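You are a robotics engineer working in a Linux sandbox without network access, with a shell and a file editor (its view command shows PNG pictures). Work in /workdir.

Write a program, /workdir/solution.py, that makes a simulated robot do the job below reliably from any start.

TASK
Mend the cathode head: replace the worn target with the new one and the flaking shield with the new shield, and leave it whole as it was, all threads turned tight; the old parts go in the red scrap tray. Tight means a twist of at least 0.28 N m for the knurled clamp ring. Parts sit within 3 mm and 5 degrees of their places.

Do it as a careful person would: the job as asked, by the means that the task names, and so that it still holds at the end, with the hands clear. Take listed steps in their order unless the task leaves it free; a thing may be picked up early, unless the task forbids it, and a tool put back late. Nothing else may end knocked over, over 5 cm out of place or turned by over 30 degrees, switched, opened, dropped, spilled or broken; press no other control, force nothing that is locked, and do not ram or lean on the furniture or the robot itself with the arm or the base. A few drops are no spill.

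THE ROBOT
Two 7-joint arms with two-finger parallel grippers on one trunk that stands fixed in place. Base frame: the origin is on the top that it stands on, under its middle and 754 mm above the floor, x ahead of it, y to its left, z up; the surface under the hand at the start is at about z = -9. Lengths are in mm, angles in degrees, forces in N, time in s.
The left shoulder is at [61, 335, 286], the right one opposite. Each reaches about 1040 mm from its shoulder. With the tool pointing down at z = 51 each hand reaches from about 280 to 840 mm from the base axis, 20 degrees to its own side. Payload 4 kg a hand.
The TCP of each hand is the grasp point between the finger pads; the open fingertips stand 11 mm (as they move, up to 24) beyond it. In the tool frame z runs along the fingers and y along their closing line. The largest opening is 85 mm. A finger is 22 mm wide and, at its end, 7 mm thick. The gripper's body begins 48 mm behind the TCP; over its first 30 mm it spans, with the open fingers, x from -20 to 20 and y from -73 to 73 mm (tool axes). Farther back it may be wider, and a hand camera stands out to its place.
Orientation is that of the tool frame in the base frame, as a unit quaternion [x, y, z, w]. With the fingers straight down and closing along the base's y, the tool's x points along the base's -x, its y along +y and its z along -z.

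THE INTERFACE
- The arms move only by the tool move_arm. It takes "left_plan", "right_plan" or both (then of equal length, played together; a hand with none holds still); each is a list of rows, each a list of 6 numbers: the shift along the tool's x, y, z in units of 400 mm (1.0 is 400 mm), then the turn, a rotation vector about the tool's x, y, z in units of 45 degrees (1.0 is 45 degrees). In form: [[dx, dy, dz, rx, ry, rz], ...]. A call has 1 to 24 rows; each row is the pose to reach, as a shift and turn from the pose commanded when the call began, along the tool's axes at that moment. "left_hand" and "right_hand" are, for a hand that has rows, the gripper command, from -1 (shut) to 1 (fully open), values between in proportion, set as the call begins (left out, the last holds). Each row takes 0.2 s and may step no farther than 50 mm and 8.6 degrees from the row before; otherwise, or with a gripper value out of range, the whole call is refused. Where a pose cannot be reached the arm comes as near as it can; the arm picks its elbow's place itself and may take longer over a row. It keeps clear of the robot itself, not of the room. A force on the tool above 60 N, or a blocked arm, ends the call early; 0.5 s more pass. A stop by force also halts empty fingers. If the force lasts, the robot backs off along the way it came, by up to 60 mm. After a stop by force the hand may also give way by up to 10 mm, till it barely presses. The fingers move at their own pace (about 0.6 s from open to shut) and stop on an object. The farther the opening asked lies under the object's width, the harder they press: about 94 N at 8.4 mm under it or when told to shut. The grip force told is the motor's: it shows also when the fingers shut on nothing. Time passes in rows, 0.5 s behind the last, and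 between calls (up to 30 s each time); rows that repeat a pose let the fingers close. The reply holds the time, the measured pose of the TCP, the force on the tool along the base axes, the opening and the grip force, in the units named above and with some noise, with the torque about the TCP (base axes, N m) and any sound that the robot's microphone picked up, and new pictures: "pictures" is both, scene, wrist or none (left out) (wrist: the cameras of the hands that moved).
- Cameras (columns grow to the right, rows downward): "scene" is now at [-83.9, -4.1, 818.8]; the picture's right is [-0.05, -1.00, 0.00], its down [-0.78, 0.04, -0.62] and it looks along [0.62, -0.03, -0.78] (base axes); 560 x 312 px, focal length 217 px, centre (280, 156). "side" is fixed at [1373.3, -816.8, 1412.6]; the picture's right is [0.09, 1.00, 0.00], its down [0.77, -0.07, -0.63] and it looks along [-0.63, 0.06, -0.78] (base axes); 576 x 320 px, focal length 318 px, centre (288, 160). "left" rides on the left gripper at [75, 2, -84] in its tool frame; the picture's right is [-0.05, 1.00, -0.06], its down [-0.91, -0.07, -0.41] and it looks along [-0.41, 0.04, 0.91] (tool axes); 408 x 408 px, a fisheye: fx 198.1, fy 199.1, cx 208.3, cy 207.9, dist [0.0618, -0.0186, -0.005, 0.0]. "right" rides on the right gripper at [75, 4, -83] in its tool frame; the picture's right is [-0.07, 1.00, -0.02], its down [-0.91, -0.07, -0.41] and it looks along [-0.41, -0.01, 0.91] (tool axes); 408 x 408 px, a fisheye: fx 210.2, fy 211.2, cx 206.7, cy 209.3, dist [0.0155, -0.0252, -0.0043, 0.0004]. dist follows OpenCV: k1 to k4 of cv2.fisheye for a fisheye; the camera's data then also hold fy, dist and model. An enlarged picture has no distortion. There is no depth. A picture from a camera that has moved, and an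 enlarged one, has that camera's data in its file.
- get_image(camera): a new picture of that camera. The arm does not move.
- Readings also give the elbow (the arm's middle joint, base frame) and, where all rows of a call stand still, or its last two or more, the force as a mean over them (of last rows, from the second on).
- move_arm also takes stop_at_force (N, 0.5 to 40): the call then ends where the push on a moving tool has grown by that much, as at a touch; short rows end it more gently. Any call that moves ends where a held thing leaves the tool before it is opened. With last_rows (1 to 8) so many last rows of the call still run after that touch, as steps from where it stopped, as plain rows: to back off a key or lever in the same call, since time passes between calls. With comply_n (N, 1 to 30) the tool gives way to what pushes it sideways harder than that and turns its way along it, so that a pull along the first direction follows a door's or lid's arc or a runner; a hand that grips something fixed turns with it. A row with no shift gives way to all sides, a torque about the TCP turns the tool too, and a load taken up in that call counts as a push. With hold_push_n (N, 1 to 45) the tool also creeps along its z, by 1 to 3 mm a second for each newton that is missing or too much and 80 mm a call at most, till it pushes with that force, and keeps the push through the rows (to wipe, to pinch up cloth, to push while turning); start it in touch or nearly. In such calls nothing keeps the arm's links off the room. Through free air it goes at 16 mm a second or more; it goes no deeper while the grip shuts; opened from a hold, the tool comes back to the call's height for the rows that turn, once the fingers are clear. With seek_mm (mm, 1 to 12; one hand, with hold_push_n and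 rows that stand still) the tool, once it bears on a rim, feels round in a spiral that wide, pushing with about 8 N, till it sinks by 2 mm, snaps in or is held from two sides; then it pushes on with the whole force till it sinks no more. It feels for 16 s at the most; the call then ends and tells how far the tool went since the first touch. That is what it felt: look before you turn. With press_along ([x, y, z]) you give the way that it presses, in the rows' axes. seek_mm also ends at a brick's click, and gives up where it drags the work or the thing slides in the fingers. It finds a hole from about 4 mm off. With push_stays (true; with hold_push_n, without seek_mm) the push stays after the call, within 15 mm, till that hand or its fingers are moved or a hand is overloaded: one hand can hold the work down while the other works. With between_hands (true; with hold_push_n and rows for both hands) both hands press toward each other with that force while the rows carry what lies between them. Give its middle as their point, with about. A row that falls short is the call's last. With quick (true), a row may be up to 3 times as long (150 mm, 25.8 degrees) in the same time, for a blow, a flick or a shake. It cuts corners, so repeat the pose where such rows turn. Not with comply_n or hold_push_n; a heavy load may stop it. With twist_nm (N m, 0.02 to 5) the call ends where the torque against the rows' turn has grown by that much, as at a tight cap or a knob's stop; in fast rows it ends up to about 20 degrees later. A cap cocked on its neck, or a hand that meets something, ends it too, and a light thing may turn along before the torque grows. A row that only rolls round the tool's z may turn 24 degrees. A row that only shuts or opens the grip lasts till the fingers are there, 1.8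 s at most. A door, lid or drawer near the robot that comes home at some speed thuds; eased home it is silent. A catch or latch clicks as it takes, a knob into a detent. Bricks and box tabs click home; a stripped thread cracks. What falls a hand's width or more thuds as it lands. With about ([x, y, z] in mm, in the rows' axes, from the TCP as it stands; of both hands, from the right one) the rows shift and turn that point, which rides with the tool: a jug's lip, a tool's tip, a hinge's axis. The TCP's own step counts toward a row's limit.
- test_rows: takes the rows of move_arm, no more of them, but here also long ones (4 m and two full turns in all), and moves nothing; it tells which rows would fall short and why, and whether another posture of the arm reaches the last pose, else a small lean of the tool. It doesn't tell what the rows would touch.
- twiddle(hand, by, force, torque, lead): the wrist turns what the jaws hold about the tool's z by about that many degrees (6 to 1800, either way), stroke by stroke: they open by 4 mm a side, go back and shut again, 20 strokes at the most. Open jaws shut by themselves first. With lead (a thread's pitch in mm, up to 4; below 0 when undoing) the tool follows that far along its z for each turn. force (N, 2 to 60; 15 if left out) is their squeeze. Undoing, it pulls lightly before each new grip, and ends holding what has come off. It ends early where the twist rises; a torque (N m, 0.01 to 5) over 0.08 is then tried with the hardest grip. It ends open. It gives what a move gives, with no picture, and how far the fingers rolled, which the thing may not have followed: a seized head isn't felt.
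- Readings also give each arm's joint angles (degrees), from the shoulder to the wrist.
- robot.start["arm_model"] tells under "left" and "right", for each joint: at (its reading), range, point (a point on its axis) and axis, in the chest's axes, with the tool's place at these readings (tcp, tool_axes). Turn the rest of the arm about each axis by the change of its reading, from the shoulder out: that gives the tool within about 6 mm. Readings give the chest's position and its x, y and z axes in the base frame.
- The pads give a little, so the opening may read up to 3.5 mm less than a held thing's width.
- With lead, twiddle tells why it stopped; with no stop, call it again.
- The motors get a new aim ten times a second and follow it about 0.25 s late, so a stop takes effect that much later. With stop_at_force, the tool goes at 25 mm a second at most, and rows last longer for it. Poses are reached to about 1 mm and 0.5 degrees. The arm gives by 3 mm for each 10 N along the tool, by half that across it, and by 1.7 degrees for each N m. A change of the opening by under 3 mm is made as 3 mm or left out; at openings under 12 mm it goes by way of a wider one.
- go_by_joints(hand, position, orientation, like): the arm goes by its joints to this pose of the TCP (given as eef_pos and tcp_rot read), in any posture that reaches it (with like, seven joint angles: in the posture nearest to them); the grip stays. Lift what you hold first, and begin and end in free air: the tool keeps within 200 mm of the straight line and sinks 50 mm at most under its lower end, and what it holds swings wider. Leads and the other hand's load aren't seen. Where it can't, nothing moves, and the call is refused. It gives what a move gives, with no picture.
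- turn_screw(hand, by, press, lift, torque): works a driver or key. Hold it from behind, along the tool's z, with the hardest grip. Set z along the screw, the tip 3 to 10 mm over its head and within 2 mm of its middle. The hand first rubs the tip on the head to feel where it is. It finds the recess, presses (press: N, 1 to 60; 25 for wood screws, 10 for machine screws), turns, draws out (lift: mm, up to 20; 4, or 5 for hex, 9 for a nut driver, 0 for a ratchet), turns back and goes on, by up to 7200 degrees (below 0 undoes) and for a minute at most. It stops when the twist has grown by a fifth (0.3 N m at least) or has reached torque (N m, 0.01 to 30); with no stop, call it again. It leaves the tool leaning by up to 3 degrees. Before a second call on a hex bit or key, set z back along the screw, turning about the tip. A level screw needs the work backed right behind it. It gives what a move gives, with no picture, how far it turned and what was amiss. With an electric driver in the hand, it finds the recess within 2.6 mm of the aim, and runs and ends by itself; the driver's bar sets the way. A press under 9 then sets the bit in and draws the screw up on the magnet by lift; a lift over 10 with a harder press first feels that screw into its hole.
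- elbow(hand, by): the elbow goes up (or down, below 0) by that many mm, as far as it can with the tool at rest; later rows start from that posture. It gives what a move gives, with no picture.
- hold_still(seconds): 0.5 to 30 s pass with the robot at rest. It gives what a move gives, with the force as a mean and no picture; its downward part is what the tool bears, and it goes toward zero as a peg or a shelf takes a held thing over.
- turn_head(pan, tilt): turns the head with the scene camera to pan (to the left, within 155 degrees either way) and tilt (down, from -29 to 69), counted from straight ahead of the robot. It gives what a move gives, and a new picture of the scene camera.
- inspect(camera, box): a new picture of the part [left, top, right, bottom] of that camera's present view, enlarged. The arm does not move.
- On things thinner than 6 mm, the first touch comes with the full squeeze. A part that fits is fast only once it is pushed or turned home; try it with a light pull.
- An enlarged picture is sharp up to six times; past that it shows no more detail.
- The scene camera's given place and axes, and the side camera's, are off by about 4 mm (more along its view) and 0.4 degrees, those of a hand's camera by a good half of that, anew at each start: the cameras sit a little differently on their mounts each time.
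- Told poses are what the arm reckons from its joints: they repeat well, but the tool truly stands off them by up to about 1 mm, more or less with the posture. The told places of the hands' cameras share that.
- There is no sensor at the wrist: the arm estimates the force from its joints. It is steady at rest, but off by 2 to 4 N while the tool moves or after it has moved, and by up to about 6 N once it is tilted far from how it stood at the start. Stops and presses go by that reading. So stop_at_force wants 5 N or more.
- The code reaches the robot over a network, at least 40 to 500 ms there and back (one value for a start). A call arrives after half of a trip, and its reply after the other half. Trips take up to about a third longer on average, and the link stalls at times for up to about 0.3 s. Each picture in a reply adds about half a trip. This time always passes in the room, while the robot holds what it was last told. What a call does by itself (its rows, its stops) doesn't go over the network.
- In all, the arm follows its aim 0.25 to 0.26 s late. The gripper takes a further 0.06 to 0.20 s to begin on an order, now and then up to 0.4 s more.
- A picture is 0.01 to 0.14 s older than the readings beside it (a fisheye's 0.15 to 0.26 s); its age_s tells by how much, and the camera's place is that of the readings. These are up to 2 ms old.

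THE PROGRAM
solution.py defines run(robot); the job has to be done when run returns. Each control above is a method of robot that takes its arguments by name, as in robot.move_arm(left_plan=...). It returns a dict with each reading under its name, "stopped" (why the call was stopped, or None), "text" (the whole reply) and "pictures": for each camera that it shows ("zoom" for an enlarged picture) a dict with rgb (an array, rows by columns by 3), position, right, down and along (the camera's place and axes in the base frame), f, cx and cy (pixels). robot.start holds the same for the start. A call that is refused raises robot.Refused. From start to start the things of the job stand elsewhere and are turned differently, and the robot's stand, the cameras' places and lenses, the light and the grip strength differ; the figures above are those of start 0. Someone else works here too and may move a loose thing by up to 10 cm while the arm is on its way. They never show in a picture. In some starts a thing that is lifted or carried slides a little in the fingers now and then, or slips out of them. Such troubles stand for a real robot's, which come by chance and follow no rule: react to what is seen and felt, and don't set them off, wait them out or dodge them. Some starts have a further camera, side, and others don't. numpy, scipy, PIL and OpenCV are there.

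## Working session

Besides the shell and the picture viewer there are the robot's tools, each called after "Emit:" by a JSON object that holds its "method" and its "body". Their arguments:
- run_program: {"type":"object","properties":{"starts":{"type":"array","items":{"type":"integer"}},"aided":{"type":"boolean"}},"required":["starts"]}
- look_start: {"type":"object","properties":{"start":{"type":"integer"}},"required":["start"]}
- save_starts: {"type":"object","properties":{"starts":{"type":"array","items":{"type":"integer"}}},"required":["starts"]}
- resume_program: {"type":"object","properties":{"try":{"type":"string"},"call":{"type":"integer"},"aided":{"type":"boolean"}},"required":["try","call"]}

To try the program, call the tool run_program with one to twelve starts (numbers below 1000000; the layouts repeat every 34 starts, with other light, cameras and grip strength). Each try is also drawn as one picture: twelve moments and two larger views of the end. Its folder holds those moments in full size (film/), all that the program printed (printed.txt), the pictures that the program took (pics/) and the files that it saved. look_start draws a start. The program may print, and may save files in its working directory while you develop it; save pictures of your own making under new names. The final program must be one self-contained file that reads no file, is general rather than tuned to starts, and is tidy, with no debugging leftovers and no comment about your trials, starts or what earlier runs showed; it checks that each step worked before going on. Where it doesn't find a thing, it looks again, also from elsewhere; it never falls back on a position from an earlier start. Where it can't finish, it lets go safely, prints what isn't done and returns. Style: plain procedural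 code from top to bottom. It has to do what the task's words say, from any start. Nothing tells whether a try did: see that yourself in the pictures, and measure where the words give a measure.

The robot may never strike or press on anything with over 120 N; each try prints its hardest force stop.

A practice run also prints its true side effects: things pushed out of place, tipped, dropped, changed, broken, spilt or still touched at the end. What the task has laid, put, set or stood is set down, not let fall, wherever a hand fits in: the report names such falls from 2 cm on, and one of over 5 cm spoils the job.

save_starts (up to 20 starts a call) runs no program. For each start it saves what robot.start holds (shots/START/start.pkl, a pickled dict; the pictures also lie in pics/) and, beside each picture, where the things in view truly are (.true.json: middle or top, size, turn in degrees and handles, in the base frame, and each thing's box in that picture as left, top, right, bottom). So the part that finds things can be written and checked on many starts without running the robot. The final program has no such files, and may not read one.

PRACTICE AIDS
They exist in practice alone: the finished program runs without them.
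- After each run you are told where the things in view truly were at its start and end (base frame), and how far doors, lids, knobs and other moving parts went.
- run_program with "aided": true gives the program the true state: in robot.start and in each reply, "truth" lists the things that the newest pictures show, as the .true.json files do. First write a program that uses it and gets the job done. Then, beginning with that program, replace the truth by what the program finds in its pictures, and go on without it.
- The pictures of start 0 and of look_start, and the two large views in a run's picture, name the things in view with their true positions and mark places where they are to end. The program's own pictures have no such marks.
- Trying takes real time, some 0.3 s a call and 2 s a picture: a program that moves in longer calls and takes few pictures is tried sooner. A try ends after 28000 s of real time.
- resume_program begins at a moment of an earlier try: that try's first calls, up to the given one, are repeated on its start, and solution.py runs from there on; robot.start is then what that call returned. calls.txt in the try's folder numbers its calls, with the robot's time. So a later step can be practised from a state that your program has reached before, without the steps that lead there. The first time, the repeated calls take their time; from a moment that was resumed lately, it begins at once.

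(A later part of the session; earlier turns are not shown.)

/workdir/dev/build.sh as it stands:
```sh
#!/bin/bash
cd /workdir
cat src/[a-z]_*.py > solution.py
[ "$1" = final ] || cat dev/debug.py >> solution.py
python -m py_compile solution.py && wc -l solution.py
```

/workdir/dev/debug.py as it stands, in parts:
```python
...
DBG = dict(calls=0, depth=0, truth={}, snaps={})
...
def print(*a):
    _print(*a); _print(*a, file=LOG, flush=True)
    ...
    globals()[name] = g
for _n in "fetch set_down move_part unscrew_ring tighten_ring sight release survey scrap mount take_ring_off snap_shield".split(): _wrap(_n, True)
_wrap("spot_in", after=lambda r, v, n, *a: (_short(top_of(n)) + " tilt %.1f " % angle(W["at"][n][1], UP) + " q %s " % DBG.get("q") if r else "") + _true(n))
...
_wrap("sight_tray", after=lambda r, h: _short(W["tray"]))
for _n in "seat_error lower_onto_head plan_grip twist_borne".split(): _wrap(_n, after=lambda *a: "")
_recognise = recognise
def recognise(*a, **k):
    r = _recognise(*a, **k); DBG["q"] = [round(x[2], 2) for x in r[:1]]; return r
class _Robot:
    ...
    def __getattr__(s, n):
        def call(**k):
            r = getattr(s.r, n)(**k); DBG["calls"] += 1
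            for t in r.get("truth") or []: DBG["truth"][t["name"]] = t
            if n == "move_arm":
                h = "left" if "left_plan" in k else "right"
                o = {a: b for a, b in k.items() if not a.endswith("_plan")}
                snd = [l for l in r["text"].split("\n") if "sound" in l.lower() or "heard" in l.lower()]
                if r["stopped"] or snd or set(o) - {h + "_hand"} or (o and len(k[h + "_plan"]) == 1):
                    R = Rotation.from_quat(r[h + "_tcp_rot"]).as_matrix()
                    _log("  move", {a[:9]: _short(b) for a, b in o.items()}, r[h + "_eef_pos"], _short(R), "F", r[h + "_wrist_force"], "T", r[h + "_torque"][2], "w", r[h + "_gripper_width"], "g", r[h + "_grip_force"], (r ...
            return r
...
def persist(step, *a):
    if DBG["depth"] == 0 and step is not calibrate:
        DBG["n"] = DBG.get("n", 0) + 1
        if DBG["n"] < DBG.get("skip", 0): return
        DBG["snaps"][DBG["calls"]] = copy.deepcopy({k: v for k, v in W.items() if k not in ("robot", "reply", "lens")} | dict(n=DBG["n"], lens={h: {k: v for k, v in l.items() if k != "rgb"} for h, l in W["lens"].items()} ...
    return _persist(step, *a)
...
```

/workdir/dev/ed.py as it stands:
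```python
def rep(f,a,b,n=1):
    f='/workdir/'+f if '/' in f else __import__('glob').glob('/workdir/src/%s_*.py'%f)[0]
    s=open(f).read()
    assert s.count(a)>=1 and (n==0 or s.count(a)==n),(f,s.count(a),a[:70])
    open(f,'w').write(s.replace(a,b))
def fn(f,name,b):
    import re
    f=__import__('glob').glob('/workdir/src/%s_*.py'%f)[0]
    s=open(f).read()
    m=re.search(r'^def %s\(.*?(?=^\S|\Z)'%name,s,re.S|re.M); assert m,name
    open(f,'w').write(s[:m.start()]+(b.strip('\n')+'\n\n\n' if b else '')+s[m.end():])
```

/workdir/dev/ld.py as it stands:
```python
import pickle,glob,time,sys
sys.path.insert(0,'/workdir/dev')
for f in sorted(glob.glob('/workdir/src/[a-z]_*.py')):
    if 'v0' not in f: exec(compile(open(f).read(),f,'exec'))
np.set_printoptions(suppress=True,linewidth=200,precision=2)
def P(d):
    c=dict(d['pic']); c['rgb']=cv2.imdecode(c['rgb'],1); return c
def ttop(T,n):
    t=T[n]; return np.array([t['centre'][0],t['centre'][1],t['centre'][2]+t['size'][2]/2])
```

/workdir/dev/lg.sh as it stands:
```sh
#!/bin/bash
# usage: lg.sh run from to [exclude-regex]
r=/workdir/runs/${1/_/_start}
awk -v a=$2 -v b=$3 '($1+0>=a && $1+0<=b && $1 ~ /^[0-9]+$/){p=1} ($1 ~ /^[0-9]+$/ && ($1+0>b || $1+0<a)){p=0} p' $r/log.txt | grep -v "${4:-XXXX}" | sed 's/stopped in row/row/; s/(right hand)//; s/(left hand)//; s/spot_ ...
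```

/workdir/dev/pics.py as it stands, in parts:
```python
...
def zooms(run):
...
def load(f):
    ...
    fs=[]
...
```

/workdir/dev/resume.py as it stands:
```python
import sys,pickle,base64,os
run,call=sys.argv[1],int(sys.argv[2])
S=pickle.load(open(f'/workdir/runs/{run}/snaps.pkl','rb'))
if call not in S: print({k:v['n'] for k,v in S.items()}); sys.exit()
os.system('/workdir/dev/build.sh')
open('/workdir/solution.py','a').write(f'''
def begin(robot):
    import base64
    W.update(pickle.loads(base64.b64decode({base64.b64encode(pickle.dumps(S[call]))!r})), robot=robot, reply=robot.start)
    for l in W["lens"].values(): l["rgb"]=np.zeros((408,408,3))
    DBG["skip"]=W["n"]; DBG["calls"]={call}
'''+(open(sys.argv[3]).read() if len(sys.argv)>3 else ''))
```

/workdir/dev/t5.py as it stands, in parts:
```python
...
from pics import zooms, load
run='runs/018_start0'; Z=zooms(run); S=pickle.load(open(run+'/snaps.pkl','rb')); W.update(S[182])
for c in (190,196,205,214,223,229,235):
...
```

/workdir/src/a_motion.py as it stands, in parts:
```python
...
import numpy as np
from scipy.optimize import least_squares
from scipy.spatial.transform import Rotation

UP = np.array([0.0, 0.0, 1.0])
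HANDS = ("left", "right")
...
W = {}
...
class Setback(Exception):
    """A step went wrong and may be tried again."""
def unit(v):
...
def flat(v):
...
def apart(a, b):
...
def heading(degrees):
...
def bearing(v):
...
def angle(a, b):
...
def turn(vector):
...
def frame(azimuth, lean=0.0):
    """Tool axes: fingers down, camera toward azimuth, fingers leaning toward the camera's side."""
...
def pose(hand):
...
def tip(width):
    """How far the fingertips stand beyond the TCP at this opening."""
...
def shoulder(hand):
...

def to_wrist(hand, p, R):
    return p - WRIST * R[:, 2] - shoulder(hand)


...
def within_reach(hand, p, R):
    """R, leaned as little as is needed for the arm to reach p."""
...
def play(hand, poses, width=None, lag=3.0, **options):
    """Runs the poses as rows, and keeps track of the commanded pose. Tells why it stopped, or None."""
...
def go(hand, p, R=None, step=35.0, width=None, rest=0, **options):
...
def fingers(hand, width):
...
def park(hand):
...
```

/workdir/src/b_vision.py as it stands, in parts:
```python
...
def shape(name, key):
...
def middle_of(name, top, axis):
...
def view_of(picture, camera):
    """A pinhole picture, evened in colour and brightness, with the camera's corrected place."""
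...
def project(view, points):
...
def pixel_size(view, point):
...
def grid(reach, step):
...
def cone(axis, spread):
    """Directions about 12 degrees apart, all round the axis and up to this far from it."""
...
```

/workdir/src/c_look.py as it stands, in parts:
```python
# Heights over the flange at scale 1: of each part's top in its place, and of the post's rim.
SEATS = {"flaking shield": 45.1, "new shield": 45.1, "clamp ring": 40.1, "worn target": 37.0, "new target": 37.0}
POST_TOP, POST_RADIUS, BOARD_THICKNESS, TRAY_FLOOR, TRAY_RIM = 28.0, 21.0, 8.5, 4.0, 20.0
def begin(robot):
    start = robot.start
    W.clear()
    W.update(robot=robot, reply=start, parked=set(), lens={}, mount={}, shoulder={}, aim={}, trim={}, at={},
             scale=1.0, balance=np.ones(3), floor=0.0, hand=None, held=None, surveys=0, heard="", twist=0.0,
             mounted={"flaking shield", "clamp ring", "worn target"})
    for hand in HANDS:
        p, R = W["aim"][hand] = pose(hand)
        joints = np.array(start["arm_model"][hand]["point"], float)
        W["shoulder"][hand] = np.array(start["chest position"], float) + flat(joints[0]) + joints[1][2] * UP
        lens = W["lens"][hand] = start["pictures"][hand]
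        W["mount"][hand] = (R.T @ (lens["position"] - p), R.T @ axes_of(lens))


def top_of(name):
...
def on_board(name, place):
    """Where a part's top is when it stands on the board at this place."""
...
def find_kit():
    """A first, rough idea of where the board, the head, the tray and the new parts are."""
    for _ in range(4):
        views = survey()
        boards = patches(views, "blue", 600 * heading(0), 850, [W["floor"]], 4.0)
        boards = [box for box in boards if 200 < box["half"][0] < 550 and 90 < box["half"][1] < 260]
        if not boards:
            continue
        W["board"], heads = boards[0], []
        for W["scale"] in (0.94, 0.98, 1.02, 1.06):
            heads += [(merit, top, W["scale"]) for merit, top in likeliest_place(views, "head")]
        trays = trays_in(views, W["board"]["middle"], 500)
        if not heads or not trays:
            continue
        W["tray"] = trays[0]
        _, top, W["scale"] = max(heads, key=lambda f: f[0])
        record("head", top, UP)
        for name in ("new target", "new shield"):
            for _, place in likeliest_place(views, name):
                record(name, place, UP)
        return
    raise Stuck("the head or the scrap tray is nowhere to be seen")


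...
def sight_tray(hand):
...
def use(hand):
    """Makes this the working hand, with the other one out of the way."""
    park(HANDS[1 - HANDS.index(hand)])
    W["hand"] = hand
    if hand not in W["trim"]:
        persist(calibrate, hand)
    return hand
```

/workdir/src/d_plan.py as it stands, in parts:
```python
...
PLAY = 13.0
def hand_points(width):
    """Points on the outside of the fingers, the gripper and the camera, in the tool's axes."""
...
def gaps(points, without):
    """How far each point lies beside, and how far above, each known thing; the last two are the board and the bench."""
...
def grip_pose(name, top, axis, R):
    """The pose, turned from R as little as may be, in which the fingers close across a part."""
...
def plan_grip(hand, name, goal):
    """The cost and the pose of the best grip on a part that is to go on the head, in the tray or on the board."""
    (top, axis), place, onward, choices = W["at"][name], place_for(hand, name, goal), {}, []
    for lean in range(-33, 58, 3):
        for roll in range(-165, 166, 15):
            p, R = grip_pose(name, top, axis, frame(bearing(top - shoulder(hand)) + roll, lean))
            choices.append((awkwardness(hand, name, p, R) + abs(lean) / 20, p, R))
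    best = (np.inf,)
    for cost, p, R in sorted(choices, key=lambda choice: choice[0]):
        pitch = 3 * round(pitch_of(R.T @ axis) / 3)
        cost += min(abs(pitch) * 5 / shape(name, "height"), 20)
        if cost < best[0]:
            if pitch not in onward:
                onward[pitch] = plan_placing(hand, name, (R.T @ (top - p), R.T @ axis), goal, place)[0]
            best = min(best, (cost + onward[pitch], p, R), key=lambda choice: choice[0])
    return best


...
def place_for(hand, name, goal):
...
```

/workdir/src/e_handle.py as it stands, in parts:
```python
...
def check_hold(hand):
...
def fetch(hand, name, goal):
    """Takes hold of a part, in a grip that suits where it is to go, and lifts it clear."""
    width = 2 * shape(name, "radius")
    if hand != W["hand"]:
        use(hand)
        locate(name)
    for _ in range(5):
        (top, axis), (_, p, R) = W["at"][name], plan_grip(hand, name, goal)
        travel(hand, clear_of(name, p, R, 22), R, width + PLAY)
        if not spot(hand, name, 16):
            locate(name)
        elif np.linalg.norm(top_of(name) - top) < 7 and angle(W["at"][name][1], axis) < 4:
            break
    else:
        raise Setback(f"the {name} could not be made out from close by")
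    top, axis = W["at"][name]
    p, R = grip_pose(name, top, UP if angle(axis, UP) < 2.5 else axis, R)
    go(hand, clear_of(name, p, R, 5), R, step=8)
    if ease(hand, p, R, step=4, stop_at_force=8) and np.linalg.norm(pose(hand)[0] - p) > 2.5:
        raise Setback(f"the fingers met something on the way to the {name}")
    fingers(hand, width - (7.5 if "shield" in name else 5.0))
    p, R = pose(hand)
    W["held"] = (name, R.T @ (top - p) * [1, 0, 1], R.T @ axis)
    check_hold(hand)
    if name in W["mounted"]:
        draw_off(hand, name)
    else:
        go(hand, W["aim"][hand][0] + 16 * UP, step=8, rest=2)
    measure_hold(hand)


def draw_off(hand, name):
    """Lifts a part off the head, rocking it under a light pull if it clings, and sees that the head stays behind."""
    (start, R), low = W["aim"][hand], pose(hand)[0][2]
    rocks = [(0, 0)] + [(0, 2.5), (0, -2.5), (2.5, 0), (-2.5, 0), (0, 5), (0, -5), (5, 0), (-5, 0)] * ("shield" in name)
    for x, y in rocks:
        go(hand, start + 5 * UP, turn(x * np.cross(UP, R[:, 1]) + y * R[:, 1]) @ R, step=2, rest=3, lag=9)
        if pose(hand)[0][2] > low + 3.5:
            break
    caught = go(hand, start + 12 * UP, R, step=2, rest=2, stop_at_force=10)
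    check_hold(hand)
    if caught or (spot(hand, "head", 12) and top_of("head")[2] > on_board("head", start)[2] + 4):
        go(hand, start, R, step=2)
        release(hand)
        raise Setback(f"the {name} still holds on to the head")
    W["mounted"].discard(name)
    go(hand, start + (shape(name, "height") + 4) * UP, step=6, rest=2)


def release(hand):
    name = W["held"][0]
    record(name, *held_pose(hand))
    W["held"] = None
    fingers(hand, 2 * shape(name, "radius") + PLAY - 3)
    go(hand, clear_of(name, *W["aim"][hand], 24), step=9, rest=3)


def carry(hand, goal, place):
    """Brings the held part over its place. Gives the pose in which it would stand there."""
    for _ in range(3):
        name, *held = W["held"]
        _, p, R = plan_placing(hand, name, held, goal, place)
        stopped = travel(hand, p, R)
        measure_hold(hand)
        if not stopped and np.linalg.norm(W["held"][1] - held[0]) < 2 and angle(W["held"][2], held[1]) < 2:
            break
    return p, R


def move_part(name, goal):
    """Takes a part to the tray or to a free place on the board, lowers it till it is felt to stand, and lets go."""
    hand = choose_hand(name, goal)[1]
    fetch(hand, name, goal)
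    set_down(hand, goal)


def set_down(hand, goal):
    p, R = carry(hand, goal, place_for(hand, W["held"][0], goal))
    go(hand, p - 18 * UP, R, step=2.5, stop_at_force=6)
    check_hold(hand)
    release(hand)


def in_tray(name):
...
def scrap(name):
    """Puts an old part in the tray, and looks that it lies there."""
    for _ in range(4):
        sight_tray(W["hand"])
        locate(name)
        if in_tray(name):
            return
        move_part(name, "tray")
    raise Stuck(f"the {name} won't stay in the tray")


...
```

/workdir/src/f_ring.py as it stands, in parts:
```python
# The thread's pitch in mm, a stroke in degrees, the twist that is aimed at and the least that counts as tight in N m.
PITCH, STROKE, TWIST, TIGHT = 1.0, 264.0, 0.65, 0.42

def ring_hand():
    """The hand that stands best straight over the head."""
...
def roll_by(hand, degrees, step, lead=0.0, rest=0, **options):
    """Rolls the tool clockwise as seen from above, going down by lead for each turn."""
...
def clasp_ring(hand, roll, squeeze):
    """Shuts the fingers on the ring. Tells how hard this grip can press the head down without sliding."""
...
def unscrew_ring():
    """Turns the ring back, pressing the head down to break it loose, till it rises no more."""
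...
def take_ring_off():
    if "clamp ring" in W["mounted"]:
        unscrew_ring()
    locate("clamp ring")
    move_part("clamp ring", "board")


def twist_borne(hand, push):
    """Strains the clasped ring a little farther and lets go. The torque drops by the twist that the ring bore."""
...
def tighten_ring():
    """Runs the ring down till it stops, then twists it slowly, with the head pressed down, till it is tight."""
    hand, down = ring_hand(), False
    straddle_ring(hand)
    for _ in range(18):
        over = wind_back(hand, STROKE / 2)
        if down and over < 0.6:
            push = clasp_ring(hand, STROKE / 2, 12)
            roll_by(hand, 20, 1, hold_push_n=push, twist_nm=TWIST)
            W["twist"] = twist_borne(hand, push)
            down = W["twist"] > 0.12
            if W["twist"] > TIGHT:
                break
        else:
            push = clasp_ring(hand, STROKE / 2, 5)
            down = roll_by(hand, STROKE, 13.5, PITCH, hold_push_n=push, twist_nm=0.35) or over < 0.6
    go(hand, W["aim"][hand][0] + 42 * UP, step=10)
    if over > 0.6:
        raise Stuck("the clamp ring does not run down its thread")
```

View /workdir/dev/m.png

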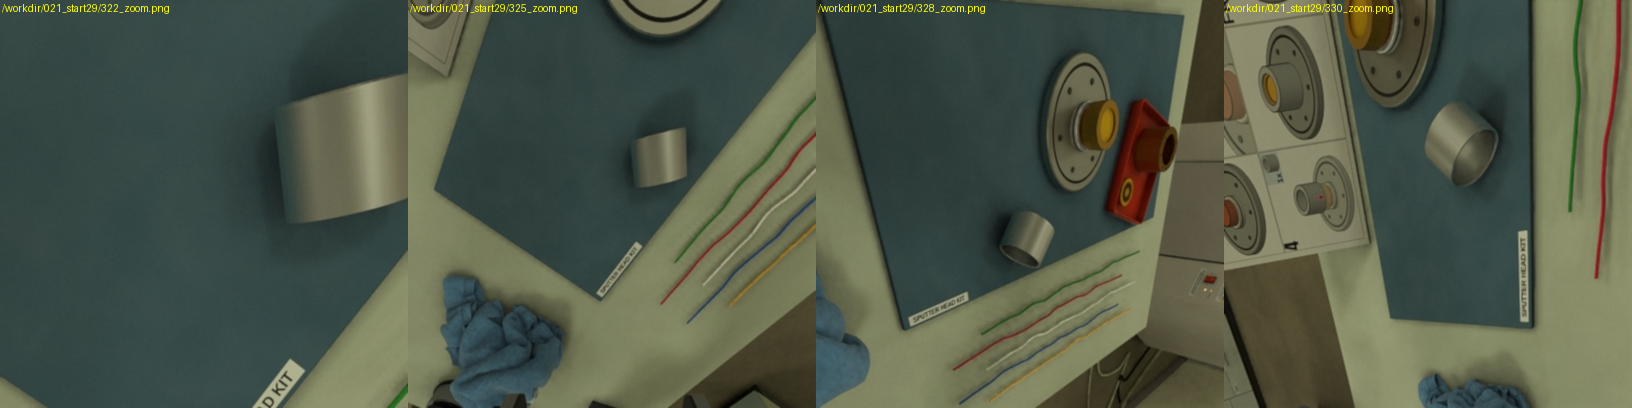

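```bash
cd /workdir && cat dev/t5.py; cat > dev/t6.py <<'E'
exec(open('/workdir/dev/ld.py').read())
from pics import zooms,load
run='/workdir/runs/021_start29'
S=pickle.load(open(run+'/snaps.pkl','rb')); W.update(S[279]); Z=zooms(run)
mid=np.array([559,-194,W['floor']+29.5*W['scale']])
name='new shield'
ims=[]
for c in [c for c in Z if 283<c<346]:
    v=view_of(load(Z[c]),'right')
    px=project(v,mid)
    if not (30<px[0]<v['rgb'].shape[1]-30 and 30<px[1]<v['rgb'].shape[0]-30): continue
    t=time.time()
    guess=(mid+22*UP,UP)
    f=recognise(v,name,(on_board(name,mid)+shape(name,'height')/2*UP,UP),grid(60,3.0),cone(UP,180),3.0,0.3)
    print(c,v['rgb'].shape,'px %.2f'%pixel_size(v,mid),'dir',unit(v['p']-mid),[(middle_of(name,a,b).round(),b.round(2),round(q,2)) for a,b,q in f[:2]],'%.1f'%(time.time()-t))
    h=int(55/pixel_size(v,mid)); im=cv2.getRectSubPix(load(Z[c])['rgb'],(2*h,2*h),tuple(px)); im=cv2.resize(im,(260,260)); cv2.putText(im,str(c),(5,20),0,0.6,(255,255,0)); ims.append(im)
ims=ims[:12]
while len(ims)%6: ims.append(0*ims[0])
cv2.imwrite('/workdir/dev/m.png',np.vstack([np.hstack(ims[k:k+6]) for k in range(0,len(ims),6)])[...,::-1])
E
python dev/t6.py
```

```text
import sys; sys.path.insert(0,'dev')
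from ld import *
import ld, re
from pics import zooms, load
run='runs/018_start0'; Z=zooms(run); S=pickle.load(open(run+'/snaps.pkl','rb')); W.update(S[182])
for c in (190,196,205,214,223,229,235):
    view=view_of(load(Z[c]),'right'); spot_in(view,'head',W['at']['head'],14)
    place=seat_of('clamp ring'); circles=SHAPES['clamp ring']['faces'][0][2]
    t=time.time()
    out=[fit(view,circles,place+z*UP,W['at']['head'][1],1.0) for z in np.arange(0,5.1,1.0)]
    print(c,' '.join('(%.2f %.2f %.1f q%.2f)'%(f[0][2]-place[2],apart(f[0],place),angle(f[1],UP),f[2]) for f in out),'%.2f'%(time.time()-t))
    t=time.time(); shifts=np.vstack([grid(6, 1.5) + z * UP for z in (0, 4, 8, 12)])
    out=recognise(view,'clamp ring',(place,UP),shifts,UP[None],2.0,0.1)
    print('   rec',' '.join('(%.2f %.2f %.1f q%.2f)'%(f[0][2]-place[2],apart(f[0],place),angle(f[1],UP),f[2]) for f in out),'%.2f'%(time.time()-t))
284 (408, 408, 3) px 1.22 dir [-0.05  0.16  0.99] [(array([ 564., -188.,   68.]), array([-0.55, -0.06,  0.83]), 0.35), (array([ 557., -212.,   -8.]), array([-0.03, -0.61, -0.79]), 0.32)] 1.1
286 (408, 408, 3) px 1.40 dir [-0.65  0.4   0.64] [(array([ 530., -177.,   49.]), array([-0.07,  0.02,  1.  ]), 0.37), (array([ 566., -200.,   22.]), array([ 0.83,  0.56, -0.04]), 0.43)] 1.2
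288 (408, 408, 3) px 1.10 dir [-0.29 -0.62  0.73] [(array([ 564., -184.,   15.]), array([ 0.83,  0.55, -0.08]), 0.5), (array([ 513., -242.,   61.]), array([ 0.59, -0.23,  0.77]), 0.43)] 1.2
290 (408, 408, 3) px 1.21 dir [-0.13  0.28  0.95] [(array([ 574., -205.,    9.]), array([ 0.59, -0.22, -0.78]), 0.33), (array([ 551., -205.,   10.]), array([-0.37, -0.28, -0.88]), 0.31)] 0.9
292 (408, 408, 3) px 1.55 dir [-0.69  0.39  0.61] [(array([ 579., -206.,   15.]), array([0.83, 0.55, 0.04]), 0.5), (array([ 532., -177.,   53.]), array([ 0.  , -0.03,  1.  ]), 0.31)] 1.3
294 (408, 408, 3) px 1.55 dir [-0.69  0.39  0.61] [(array([ 570., -200.,   25.]), array([0.82, 0.56, 0.05]), 0.47), (array([ 504., -213.,   51.]), array([0.29, 0.82, 0.49]), 0.4)] 1.3
296 (408, 408, 3) px 1.56 dir [0.33 0.11 0.94] [(array([ 573., -207.,   71.]), array([-0.11,  0.56,  0.82]), 0.36), (array([ 558., -189.,   72.]), array([ 0.59, -0.26,  0.76]), 0.34)] 1.2
298 (408, 408, 3) px 1.30 dir [-0.31  0.52  0.79] [(array([ 568., -212.,   74.]), array([-0.55,  0.78, -0.31]), 0.32), (array([ 563., -222.,   -3.]), array([-0.17, -0.5 , -0.85]), 0.32)] 1.1
300 (408, 408, 3) px 1.25 dir [ 0.01 -0.59  0.81] [(array([ 560., -222.,   76.]), array([-0.84, -0.55,  0.04]), 0.41), (array([ 566., -224.,   68.]), array([-0.35,  0.45,  0.82]), 0.33)] 1.1
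306 (408, 408, 3) px 0.91 dir [ 0.07 -0.28  0.96] [(array([ 570., -180.,    1.]), array([ 0.57,  0.12, -0.81]), 0.32)] 0.7
308 (408, 408, 3) px 1.53 dir [ 0.26 -0.4   0.88] [(array([ 585., -226.,   51.]), array([-0.33,  0.26,  0.91]), 0.31), (array([ 559., -210.,   74.]), array([ 0.73, -0.68, -0.07]), 0.34)] 1.1
312 (408, 408, 3) px 1.61 dir [-0.26 -0.73  0.63] [(array([ 560., -212.,   41.]), array([ 0.08, -0.26,  0.96]), 0.39), (array([ 557., -194.,   30.]), array([ 0.83,  0.55, -0.03]), 0.45)] 1.1
314 (408, 408, 3) px 1.64 dir [-0.05  0.63  0.77] [(array([ 556., -174.,   81.]), array([-0.41,  0.89,  0.22]), 0.38), (array([ 555., -235.,   19.]), array([-0.01, -0.98, -0.2 ]), 0.36)] 1.3
```

View /workdir/dev/m.png

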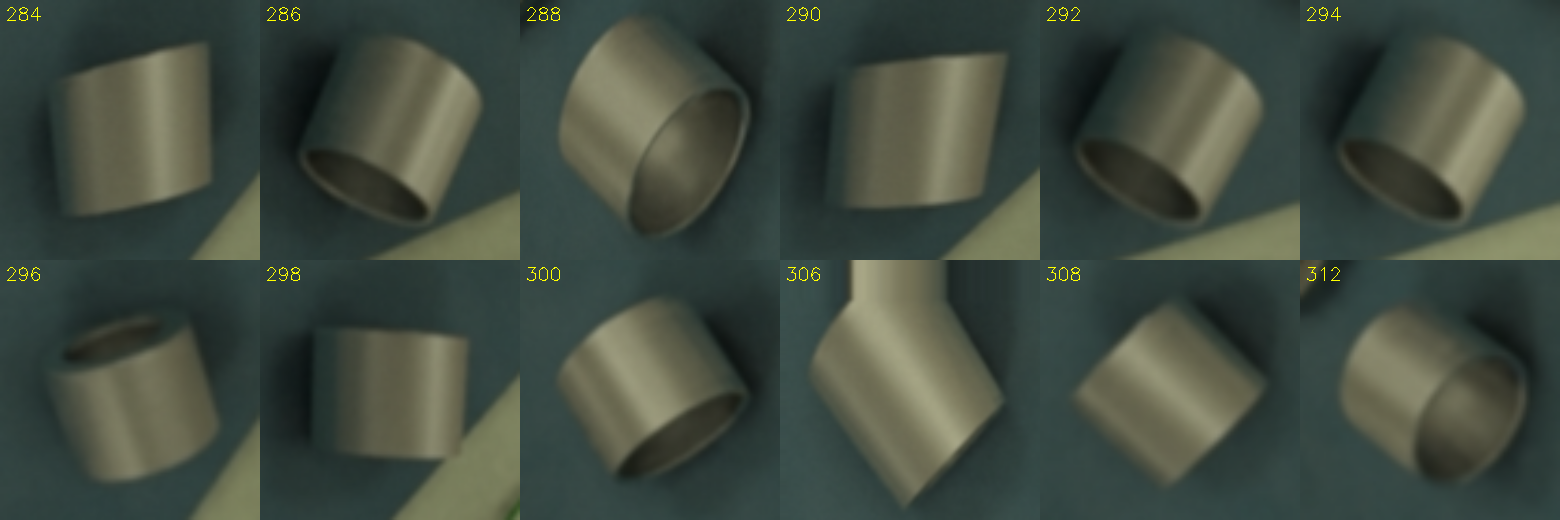

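```bash
cd /workdir && cat > /tmp/e1.py <<'E'
import sys; sys.path.insert(0,'/workdir/dev')
from ed import *
rep('a','from scipy.optimize import least_squares\n','')
rep('a','''def to_wrist(hand''','''def partner(hand):
    return HANDS[1 - HANDS.index(hand)]


def to_wrist(hand''')
rep('c','park(HANDS[1 - HANDS.index(hand)])','park(partner(hand))')
rep('c','''             mounted={"flaking shield", "clamp ring", "worn target"})''','''             mounted={"flaking shield", "clamp ring", "worn target"}, clinging={"clamp ring"}, unseen=set())''')
# grip for a clinging part
rep('d','''    (top, axis), place, onward, choices = W["at"][name], place_for(hand, name, goal), {}, []
''','''    (top, axis), place, onward, choices = W["at"][name], place_for(hand, name, goal), {}, []
    if name in W["clinging"]:
        return 10 * apart(top, shoulder(hand)), *grip_pose(name, top, UP, frame(bearing(top - shoulder(partner(hand)))))
''')
rep('e','''        elif np.linalg.norm(top_of(name) - top) < 7 and angle(W["at"][name][1], axis) < 4:''','''        elif np.linalg.norm(top_of(name) - top) < 7 and angle(W["at"][name][1], axis) < 8:''')
rep('e','''    top, axis = W["at"][name]
    p, R = grip_pose(name, top, UP if angle(axis, UP) < 2.5 else axis, R)
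''','''    top, axis = W["at"][name]
    axis = UP if angle(axis, UP) < 8 else axis
    p, R = grip_pose(name, top, axis, R)
''')
rep('e','''    if name in W["mounted"]:
        draw_off(hand, name)
    else:''','''    if name in W["clinging"]:
        pull_off(hand, name)
    elif name in W["mounted"]:
        draw_off(hand, name)
    else:''')
rep('e','''        release(hand)
        raise Setback(f"the {name} still holds on to the head")
    W["mounted"].discard(name)
    go(hand, start + (shape(name, "height") + 4) * UP, step=6, rest=2)
''','''        release(hand)
        W["clinging"].add(name)
        raise Setback(f"the {name} still holds on to the head")
    W["mounted"].discard(name)
    go(hand, start + (shape(name, "height") + 4) * UP, step=6, rest=2)


def pin_head(hand):
    """Leaves the shut fingers pressing on the flange beside the shield. Gives the place that they came in from."""
    choices = []
    for aside in range(-20, 21, 10):
        azimuth = bearing(top_of("head") - shoulder(hand)) + aside
        point = top_of("head") - (shape("flaking shield", "radius") + 12) * heading(azimuth) + 4 * UP
        R = frame(azimuth, 38) @ turn([0, 0, -90 if hand == "left" else 90])
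        R = within_reach(hand, point - tip(0) * R[:, 2], R)
        p = point - tip(0) * R[:, 2]
        room = np.maximum(*gaps(p + hand_points(0)[40:] @ R.T, "flaking shield")).min()
        choices.append((min(room, 10) - abs(aside) / 20, p, R))
    _, p, R = max(choices, key=lambda choice: choice[0])
    away = p - 130 * R[:, 2] + 30 * UP
    go(hand, away + 120 * UP, R, width=0)
    go(hand, away, R, step=25)
    go(hand, p - 12 * R[:, 2] + 8 * UP, R, step=15, rest=2)
    go(hand, p + 6 * UP, R, step=4, rest=1)
    go(hand, p - 10 * UP, R, step=2, stop_at_force=6)
    play(hand, [W["aim"][hand]] * 6, hold_push_n=42, push_stays=True, press_along=(-R[2]).tolist())
    return away


def pull_off(hand, name):
    """Pulls harder and harder on a part that clings, while the other hand holds the head down."""
    fingers(hand, 2 * shape(name, "radius") - 12)
    away = pin_head(partner(hand))
    (start, R), W["heard"] = W["aim"][hand], ""
    for height in range(6, 25, 3):
        rocks = [(start + height * UP, turn(1.5 * heading(90 * k)) @ R) for k in range(5)]
        if play(hand, rocks + [(start + height * UP, R)] * 2, lag=30) or "pop" in W["heard"]:
            break
    loose = "pop" in W["heard"] or pose(hand)[0][2] > start[2] + 22
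    go(hand, start + 24 * loose * UP, R, step=3)
    go(partner(hand), pose(partner(hand))[0] + 14 * UP, step=3)
    go(partner(hand), away, step=15)
    park(partner(hand))
    check_hold(hand)
    if not loose:
        release(hand)
        raise Setback(f"the {name} still holds on to the head")
    W["clinging"].discard(name)
    W["mounted"].discard(name)
    go(hand, start + (shape(name, "height") + 4) * UP, step=6, rest=2)
''')
rep('e','''        move_part(name, "tray")
    raise''','''        move_part(name, "board" if name in W["clinging"] else "tray")
    raise''')
rep('e','''    for _ in range(4):
        sight_tray(W["hand"])''','''    for _ in range(5):
        sight_tray(W["hand"])''')
rep('f','''    if "clamp ring" in W["mounted"]:
        unscrew_ring()
''','''    if "clamp ring" in W["clinging"]:
        unscrew_ring()
        W["clinging"].discard("clamp ring")
''')
fn('f','twist_borne','''
def wring(hand, push):
    """Twists the clasped ring slowly, pressing the head down, and lets go. The torque drops by the twist it bore."""
    pressed = W["aim"][hand][0][2] - 0.4 * push
    go(hand, flat(W["aim"][hand][0]) + pressed * UP, step=3, rest=1, lag=12)
    if roll_by(hand, 20, 1, lag=12, twist_nm=TWIST):
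        go(hand, flat(W["aim"][hand][0]) + pressed * UP, step=3, lag=12)
        roll_by(hand, 1.7, 1, rest=2, lag=12)
    strained = W["reply"][hand + "_torque"][2]
    fingers(hand, 2 * shape("clamp ring", "radius") + PLAY)
    twist = strained - W["reply"][hand + "_torque"][2]
    go(hand, W["aim"][hand][0] + 0.4 * push * UP)
    return twist
''')
rep('f','''    hand, down = ring_hand(), False
''','''    hand, down, firm = ring_hand(), False, 0
''')
rep('f','''            push = clasp_ring(hand, STROKE / 2, 12)
            roll_by(hand, 20, 1, hold_push_n=push, twist_nm=TWIST)
            W["twist"] = twist_borne(hand, push)
            down = W["twist"] > 0.12
            if W["twist"] > TIGHT:
                break
''','''            W["twist"] = wring(hand, clasp_ring(hand, STROKE / 2, 12))
            down, firm = W["twist"] > 0.12, firm + (W["twist"] > TIGHT)
            if W["twist"] > 1.5 * TIGHT or firm == 3:
                break
''')
rep('f','264.0, 0.65, 0.42','264.0, 0.65, 0.28')
rep('dev/debug.py','plan_grip twist_borne','plan_grip wring pin_head')
rep('dev/debug.py','take_ring_off snap_shield".split()','take_ring_off snap_shield pull_off".split()')
rep('dev/debug.py','''if r["stopped"] or snd or''','''if DBG.get("all") or r["stopped"] or snd or''')
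rep('dev/resume.py','''    for l in W["lens"].values()''','''    W.setdefault("clinging", {{"clamp ring"}} if W["n"] <= 4 else set()); W.setdefault("unseen", set())
    for l in W["lens"].values()''')
E
python /tmp/e1.py && cat > dev/x_pull.py <<'E'
def _run(robot):
    begin(robot)
    DBG["all"] = True
    DBG["n"] = DBG["skip"]
    persist(scrap, "flaking shield")
E
python dev/resume.py 021_start21 26 dev/x_pull.py
```

```text
1353 solution.py
```

Emit:
{"method": "resume_program", "body": {"try": "021_start21", "call": 26, "aided": true}}

```text
start 21: the program ran to its end; ended at 200 s after 73 calls; force stops 0; side effects: none; picture: runs/024_start21/film.png
truly, at the start (base frame, mm): cathode head middle [694.0, 159.0, 18.0], turned 40.0 degrees; new target middle [542.0, 9.0, 4.0], turned -87.0 degrees; knurled clamp ring middle [694.0, 159.0, 39.0], turned 148.0 degrees; new shield middle [651.0, -19.0, 17.0], turned 35.0 degrees; worn target middle [694.0, 159.0, 41.0], turned 40.0 degrees; flaking shield middle [694.0, 159.0, 33.0], turned 40.0 degrees; scrap tray top [878.0, 122.0, 3.0], turned -171.0 degrees; sputter leaflet middle [641.0, 400.0, 114.0], turned 11.0 degrees; blue lab t-shirt middle [198.0, -10.0, 35.0], its own corners (two of the hem, then the upper outer ends) [[288.0, 15.0, -5.0], [191.0, -31.0, -7.0], [253.0, 131.0, 3.0], [276.0, -56.0, -8.0]], the middle of its top edge [83.0, 1.0, -4.0], 12% lying open; sputter head kit board middle [687.0, 149.0, -5.0], turned 10.0 degrees
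truly, at the end (base frame, mm): cathode head middle [696.0, 158.0, 18.0], turned 38.0 degrees; new target middle [542.0, 10.0, 4.0], turned -87.0 degrees; knurled clamp ring middle [696.0, 158.0, 39.0], turned 147.0 degrees; new shield middle [651.0, -19.0, 17.0], turned 35.0 degrees; worn target middle [696.0, 157.0, 41.0], turned 38.0 degrees; flaking shield middle [916.0, 129.0, 24.0], turned -10.0 degrees; scrap tray top [879.0, 122.0, 3.0], turned -171.0 degrees; sputter leaflet middle [641.0, 400.0, 114.0], turned 11.0 degrees; sputter head kit board middle [687.0, 149.0, -5.0], turned 10.0 degrees
Trying again: the flaking shield still holds on to the head
```

```bash
cd /workdir && W=190 dev/lg.sh 024_21 46 100 "plan_grip\|sight"
```

```text
 46 96 move {} [689.6, 159.1, 51.0] R(az-15,lean29.7) F [-2.5, -1.2, -10.8] T 0.0 w 55.1 g 54.5 
 46 97 > release left
 47 97 move {'left_hand': '0.53'} [690.9, 158.9, 50.5] R(az-15,lean29.4) F [0.9, 0.7, 1.7] T -0.26 w 65.9 g 0.0 
 48 99 move {} [689.3, 159.1, 109.3] R(az-15,lean30.3) F [-1.0, 1.0, -1.7] T -0.14 w 65.9 g 0.1 
Trying again: the flaking shield still holds on to the head
 48 101 > scrap flaking shield
 49 101 move {} [631.7, 184.9, 380.1] R(az-14,lean23.5) F [0.5, 0.1, -0.3] T -0.18 w 65.9 g 0.0 
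 51 104 move {} [629.6, 177.0, 379.8] R(az-15,lean2.1) F [0.3, 1.2, 1.4] T -0.07 w 65.9 g 0.1 
 52 106 head [693.36 158.52 16.97] 40 -> True [695.02 156.79 11.8 ] tilt 0.0 q [1.0] TRUE [696.0, 157.0] [-1.0, 38.0] tilt 0 yaw 38.0
 52 106 > move_part flaking shield board
 52 106 > fetch left flaking shield board
 53 106 move {'left_hand': '0.60'} [695.0, 157.3, 95.5] R(az38,lean0.3) F [-0.2, -0.1, -0.8] T -0.27 w 68.8 g 0.1 
 54 110 flaking shield [695.03 156.78 53.99] 16 -> True [695.35 157.54 54.81] tilt 0.4 q [0.92] TRUE [696.0, 157.0] [12.0, 54.0] tilt 0 yaw 40.0
 55 110 move {} [695.1, 158.2, 79.2] R(az38,lean0.3) F [-0.4, 0.5, 1.3] T -0.02 w 68.8 g 0.0 
 56 112 move {'stop_at_f': '8'} [695.9, 157.4, 49.9] R(az38,lean0.3) F [-0.8, -0.6, 1.2] T -0.12 w 68.8 g 0.1 
 57 114 move {'left_hand': '0.12'} [695.6, 157.9, 50.4] R(az38,lean0.2) F [-0.5, 1.9, 0.2] T -0.14 w 55.1 g 55.9 
 57 115 > pull_off left flaking shield
 58 115 move {'left_hand': '0.02'} [695.7, 158.0, 50.8] R(az38,lean0.2) F [-0.6, 1.9, 0.3] T -0.15 w 55.1 g 90.8 
 59 117 move {'right_han': '-1.00'} [586.0, 75.4, 286.7] R(az-52,lean37.8) F [-0.1, 0.7, -1.7] T -0.24 w 0.0 g 73.8 
 60 122 move {} [585.6, 75.7, 167.1] R(az-52,lean38.0) F [-1.7, 0.6, -0.6] T -0.3 w 0.0 g 73.6 
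 61 124 move {} [643.6, 120.8, 51.9] R(az-52,lean37.8) F [-1.0, 0.4, -0.9] T -0.32 w 0.0 g 74.1 
 62 127 move {} [648.4, 125.2, 40.0] R(az-52,lean37.8) F [-1.8, 0.4, -0.8] T -0.44 w 0.0 g 73.8 
 63 129 move {'stop_at_f': '6'} [650.4, 124.3, 35.8] R(az-53,lean38.4) F [-0.9, 0.6, 0.3] T -0.31 w 0.0 g 73.4 row 6 : FORCE
 64 131 move {'hold_push': '42', 'push_stay': 'True', 'press_alo': '(-0.00,0.62,0.79)'} [651.4, 126.0, 35.1] R(az-52,lean39.9) F [-20.1, -13.5, 39.9] T -0.42 w 0.0 g 73.7 
 64 132 pin_head right -> [588.37 74.99 167.15] 
 65 132 move {} [695.8, 157.8, 57.3] R(az37,lean0.3) F [-0.7, 1.3, 0.0] T -0.25 w 55.1 g 90.6 heard: pop
 66 134 move {} [695.4, 157.8, 75.2] R(az37,lean0.1) F [0.2, 1.3, -0.7] T -0.26 w 55.1 g 91.1 
 67 136 move {} [652.2, 126.6, 35.6] R(az-52,lean39.3) F [-11.0, -6.3, 23.4] T -0.51 w 0.0 g 73.3 
 68 138 move {} [589.9, 73.8, 148.3] R(az-52,lean38.0) F [-0.7, 0.9, -2.4] T -0.26 w 0.0 g 73.8 
 69 141 move {} [529.0, 27.7, 379.7] R(az-52,lean38.2) F [-0.8, 1.6, -0.7] T -0.23 w 0.0 g 73.9 
 71 148 move {} [695.7, 157.7, 97.0] R(az37,lean0.3) F [-0.5, 1.1, -1.8] T -0.22 w 55.1 g 90.0 
 72 150 measure_hold left -> True (flaking shield,[-0.37 0.05 -3.99],[0. -0. -1.]) q [0.87] w 55.1
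 72 150 > set_down left board
 73 150 move {} [551.6, 109.5, 54.1] R(az-24,lean0.2) F [1.9, 1.2, -0.1] T -0.26 w 55.1 g 90.5 
 74 154 measure_hold left -> True (flaking shield,[-0.41 -0.05 -3.86],[0. -0. -1.]) q [0.89] w 55.1
 75 154 move {'stop_at_f': '6'} [552.1, 109.3, 37.8] R(az-24,lean0.1) F [-1.1, 0.7, 1.4] T -0.18 w 55.1 g 90.2 row 9 : FORCE
 75 157 > release left
 76 157 move {'left_hand': '0.53'} [552.1, 109.3, 37.7] R(az-24,lean0.1) F [-1.1, 0.9, 1.1] T -0.19 w 65.5 g 0.0 
 77 158 move {} [551.4, 109.2, 85.9] R(az-24,lean0.1) F [1.3, 0.4, -0.5] T -0.3 w 65.5 g 0.0 
 78 160 move {} [551.8, 109.5, 99.0] R(az-24,lean0.1) F [-0.1, 0.7, -0.3] T -0.18 w 65.5 g 0.0 
 79 161 move {} [631.3, 183.0, 380.5] R(az-15,lean23.5) F [-0.6, -0.7, -1.0] T -0.06 w 65.5 g 0.0 
 81 164 move {} [505.4, 129.7, 380.2] R(az-24,lean5.1) F [0.9, 0.7, 0.7] T -0.15 w 65.5 g 0.1 
 82 166 flaking shield [551.75 109.52 41.66] 40 -> True [551.48 108.7 41.64] tilt 1.5 q [1.0] TRUE [552.0, 109.0] [-1.0, 41.0] tilt 0 yaw -22.0
 82 166 > move_part flaking shield tray
 82 166 > fetch left flaking shield tray
 83 166 move {'left_hand': '0.60'} [546.7, 110.6, 87.2] R(az-24,lean27.0) F [0.3, -0.1, 0.2] T -0.03 w 68.8 g 0.1 
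 84 173 flaking shield [551.48 108.7 41.64] 16 -> True [550.64 109.8 41.73] tilt 0.8 q [1.0] TRUE [552.0, 109.0] [-1.0, 41.0] tilt 0 yaw -22.0
 85 173 move {} [546.7, 111.5, 69.2] R(az-24,lean26.8) F [0.2, -0.4, -0.2] T -0.17 w 68.8 g 0.1 
 86 174 move {'stop_at_f': '8'} [547.3, 111.7, 36.2] R(az-24,lean26.9) F [-0.1, -1.2, 2.4] T -0.02 w 68.8 g 0.0 
 87 177 move {'left_hand': '0.12'} [547.1, 111.9, 36.2] R(az-24,lean26.9) F [-0.1, -1.1, 2.2] T -0.06 w 55.1 g 56.1 
 88 178 move {} [546.7, 111.2, 52.1] R(az-24,lean26.9) F [1.1, -0.2, -1.8] T -0.13 w 55.1 g 55.4 
 89 180 measure_hold left -> True (flaking shield,[6.27 -0.05 -3.18],[0.46 -0.01 -0.89]) q [0.87] w 55.1
 89 180 > set_down left tray
 90 180 move {} [867.6, 127.9, 52.2] R(az-15,lean29.9) F [-1.7, 0.1, -1.1] T -0.13 w 55.1 g 55.8 
 91 185 move {} [909.6, 130.8, 62.8] R(az-13,lean30.2) F [0.0, 1.1, 0.0] T -0.02 w 55.1 g 56.0 
 92 187 measure_hold left -> True (flaking shield,[6.34 -0.17 -2.84],[0.46 -0.01 -0.89]) q [0.88] w 55.1
 93 187 move {'stop_at_f': '6'} [909.6, 130.5, 40.3] R(az-13,lean30.2) F [0.3, 1.8, 2.8] T -0.28 w 55.1 g 55.5 row 13 : FORCE
 93 191 > release left
 94 191 move {'left_hand': '0.53'} [909.5, 130.5, 40.0] R(az-13,lean30.2) F [0.4, 1.8, 2.2] T -0.29 w 65.2 g 0.1 
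 95 192 move {} [909.4, 130.3, 94.1] R(az-13,lean30.2) F [0.5, 0.4, -0.4] T -0.12 w 65.2 g 0.1 
 96 194 move {} [632.7, 184.4, 380.9] R(az-14,lean23.5) F [0.1, -0.2, 0.2] T -0.11 w 64.8 g 0.0 
 98 198 move {} [635.8, 195.8, 380.7] R(az-13,lean30.1) F [-1.1, -0.1, 0.0] T -0.07 w 64.8 g 0.0 
 99 200 flaking shield [913.58 129.67 45.94] 40 -> True [915. 128.77 43.98] tilt 0.4 q [0.88] TRUE [916.0, 129.0] [3.0, 45.0] tilt 0 yaw -10.0
 99 200 END cpu 7
```

View /workdir/runs/024_start21/film.png

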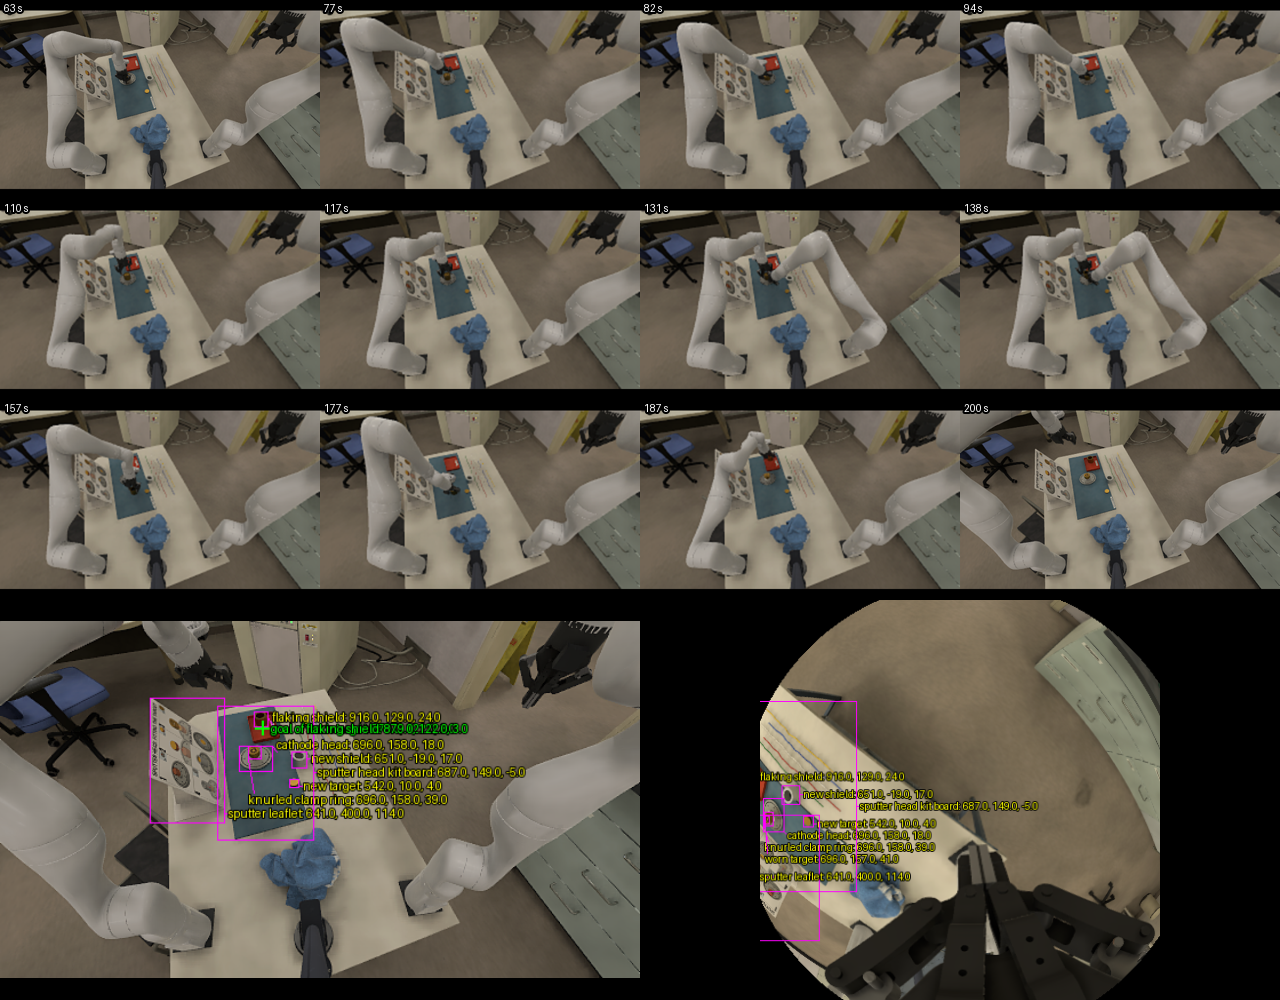

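```bash
cd /workdir && cat > /tmp/e2.py <<'E'
import sys; sys.path.insert(0,'/workdir/dev')
from ed import *
rep('e','''    go(partner(hand), pose(partner(hand))[0] + 14 * UP, step=3)
    go(partner(hand), away, step=15)
    park(partner(hand))
''','''    for place in way_out:
        go(partner(hand), place, step=8, rest=2)
    park(partner(hand))
''')
rep('e','away = pin_head(partner(hand))','way_out = pin_head(partner(hand))')
rep('e','''    return away
''','''    return [p + 14 * UP] * 3 + [away]
''')
rep('e','Gives the place that they came in from.','Gives the places on their way out.')
E
python /tmp/e2.py && dev/build.sh && cat >> solution.py <<'E'
def _run(robot):
    begin(robot)
    W["clinging"].add("flaking shield")
    persist(find_kit); persist(ring_hand)
    DBG["all"] = True
    persist(scrap, "flaking shield")
E
```

```text
1353 solution.py
```

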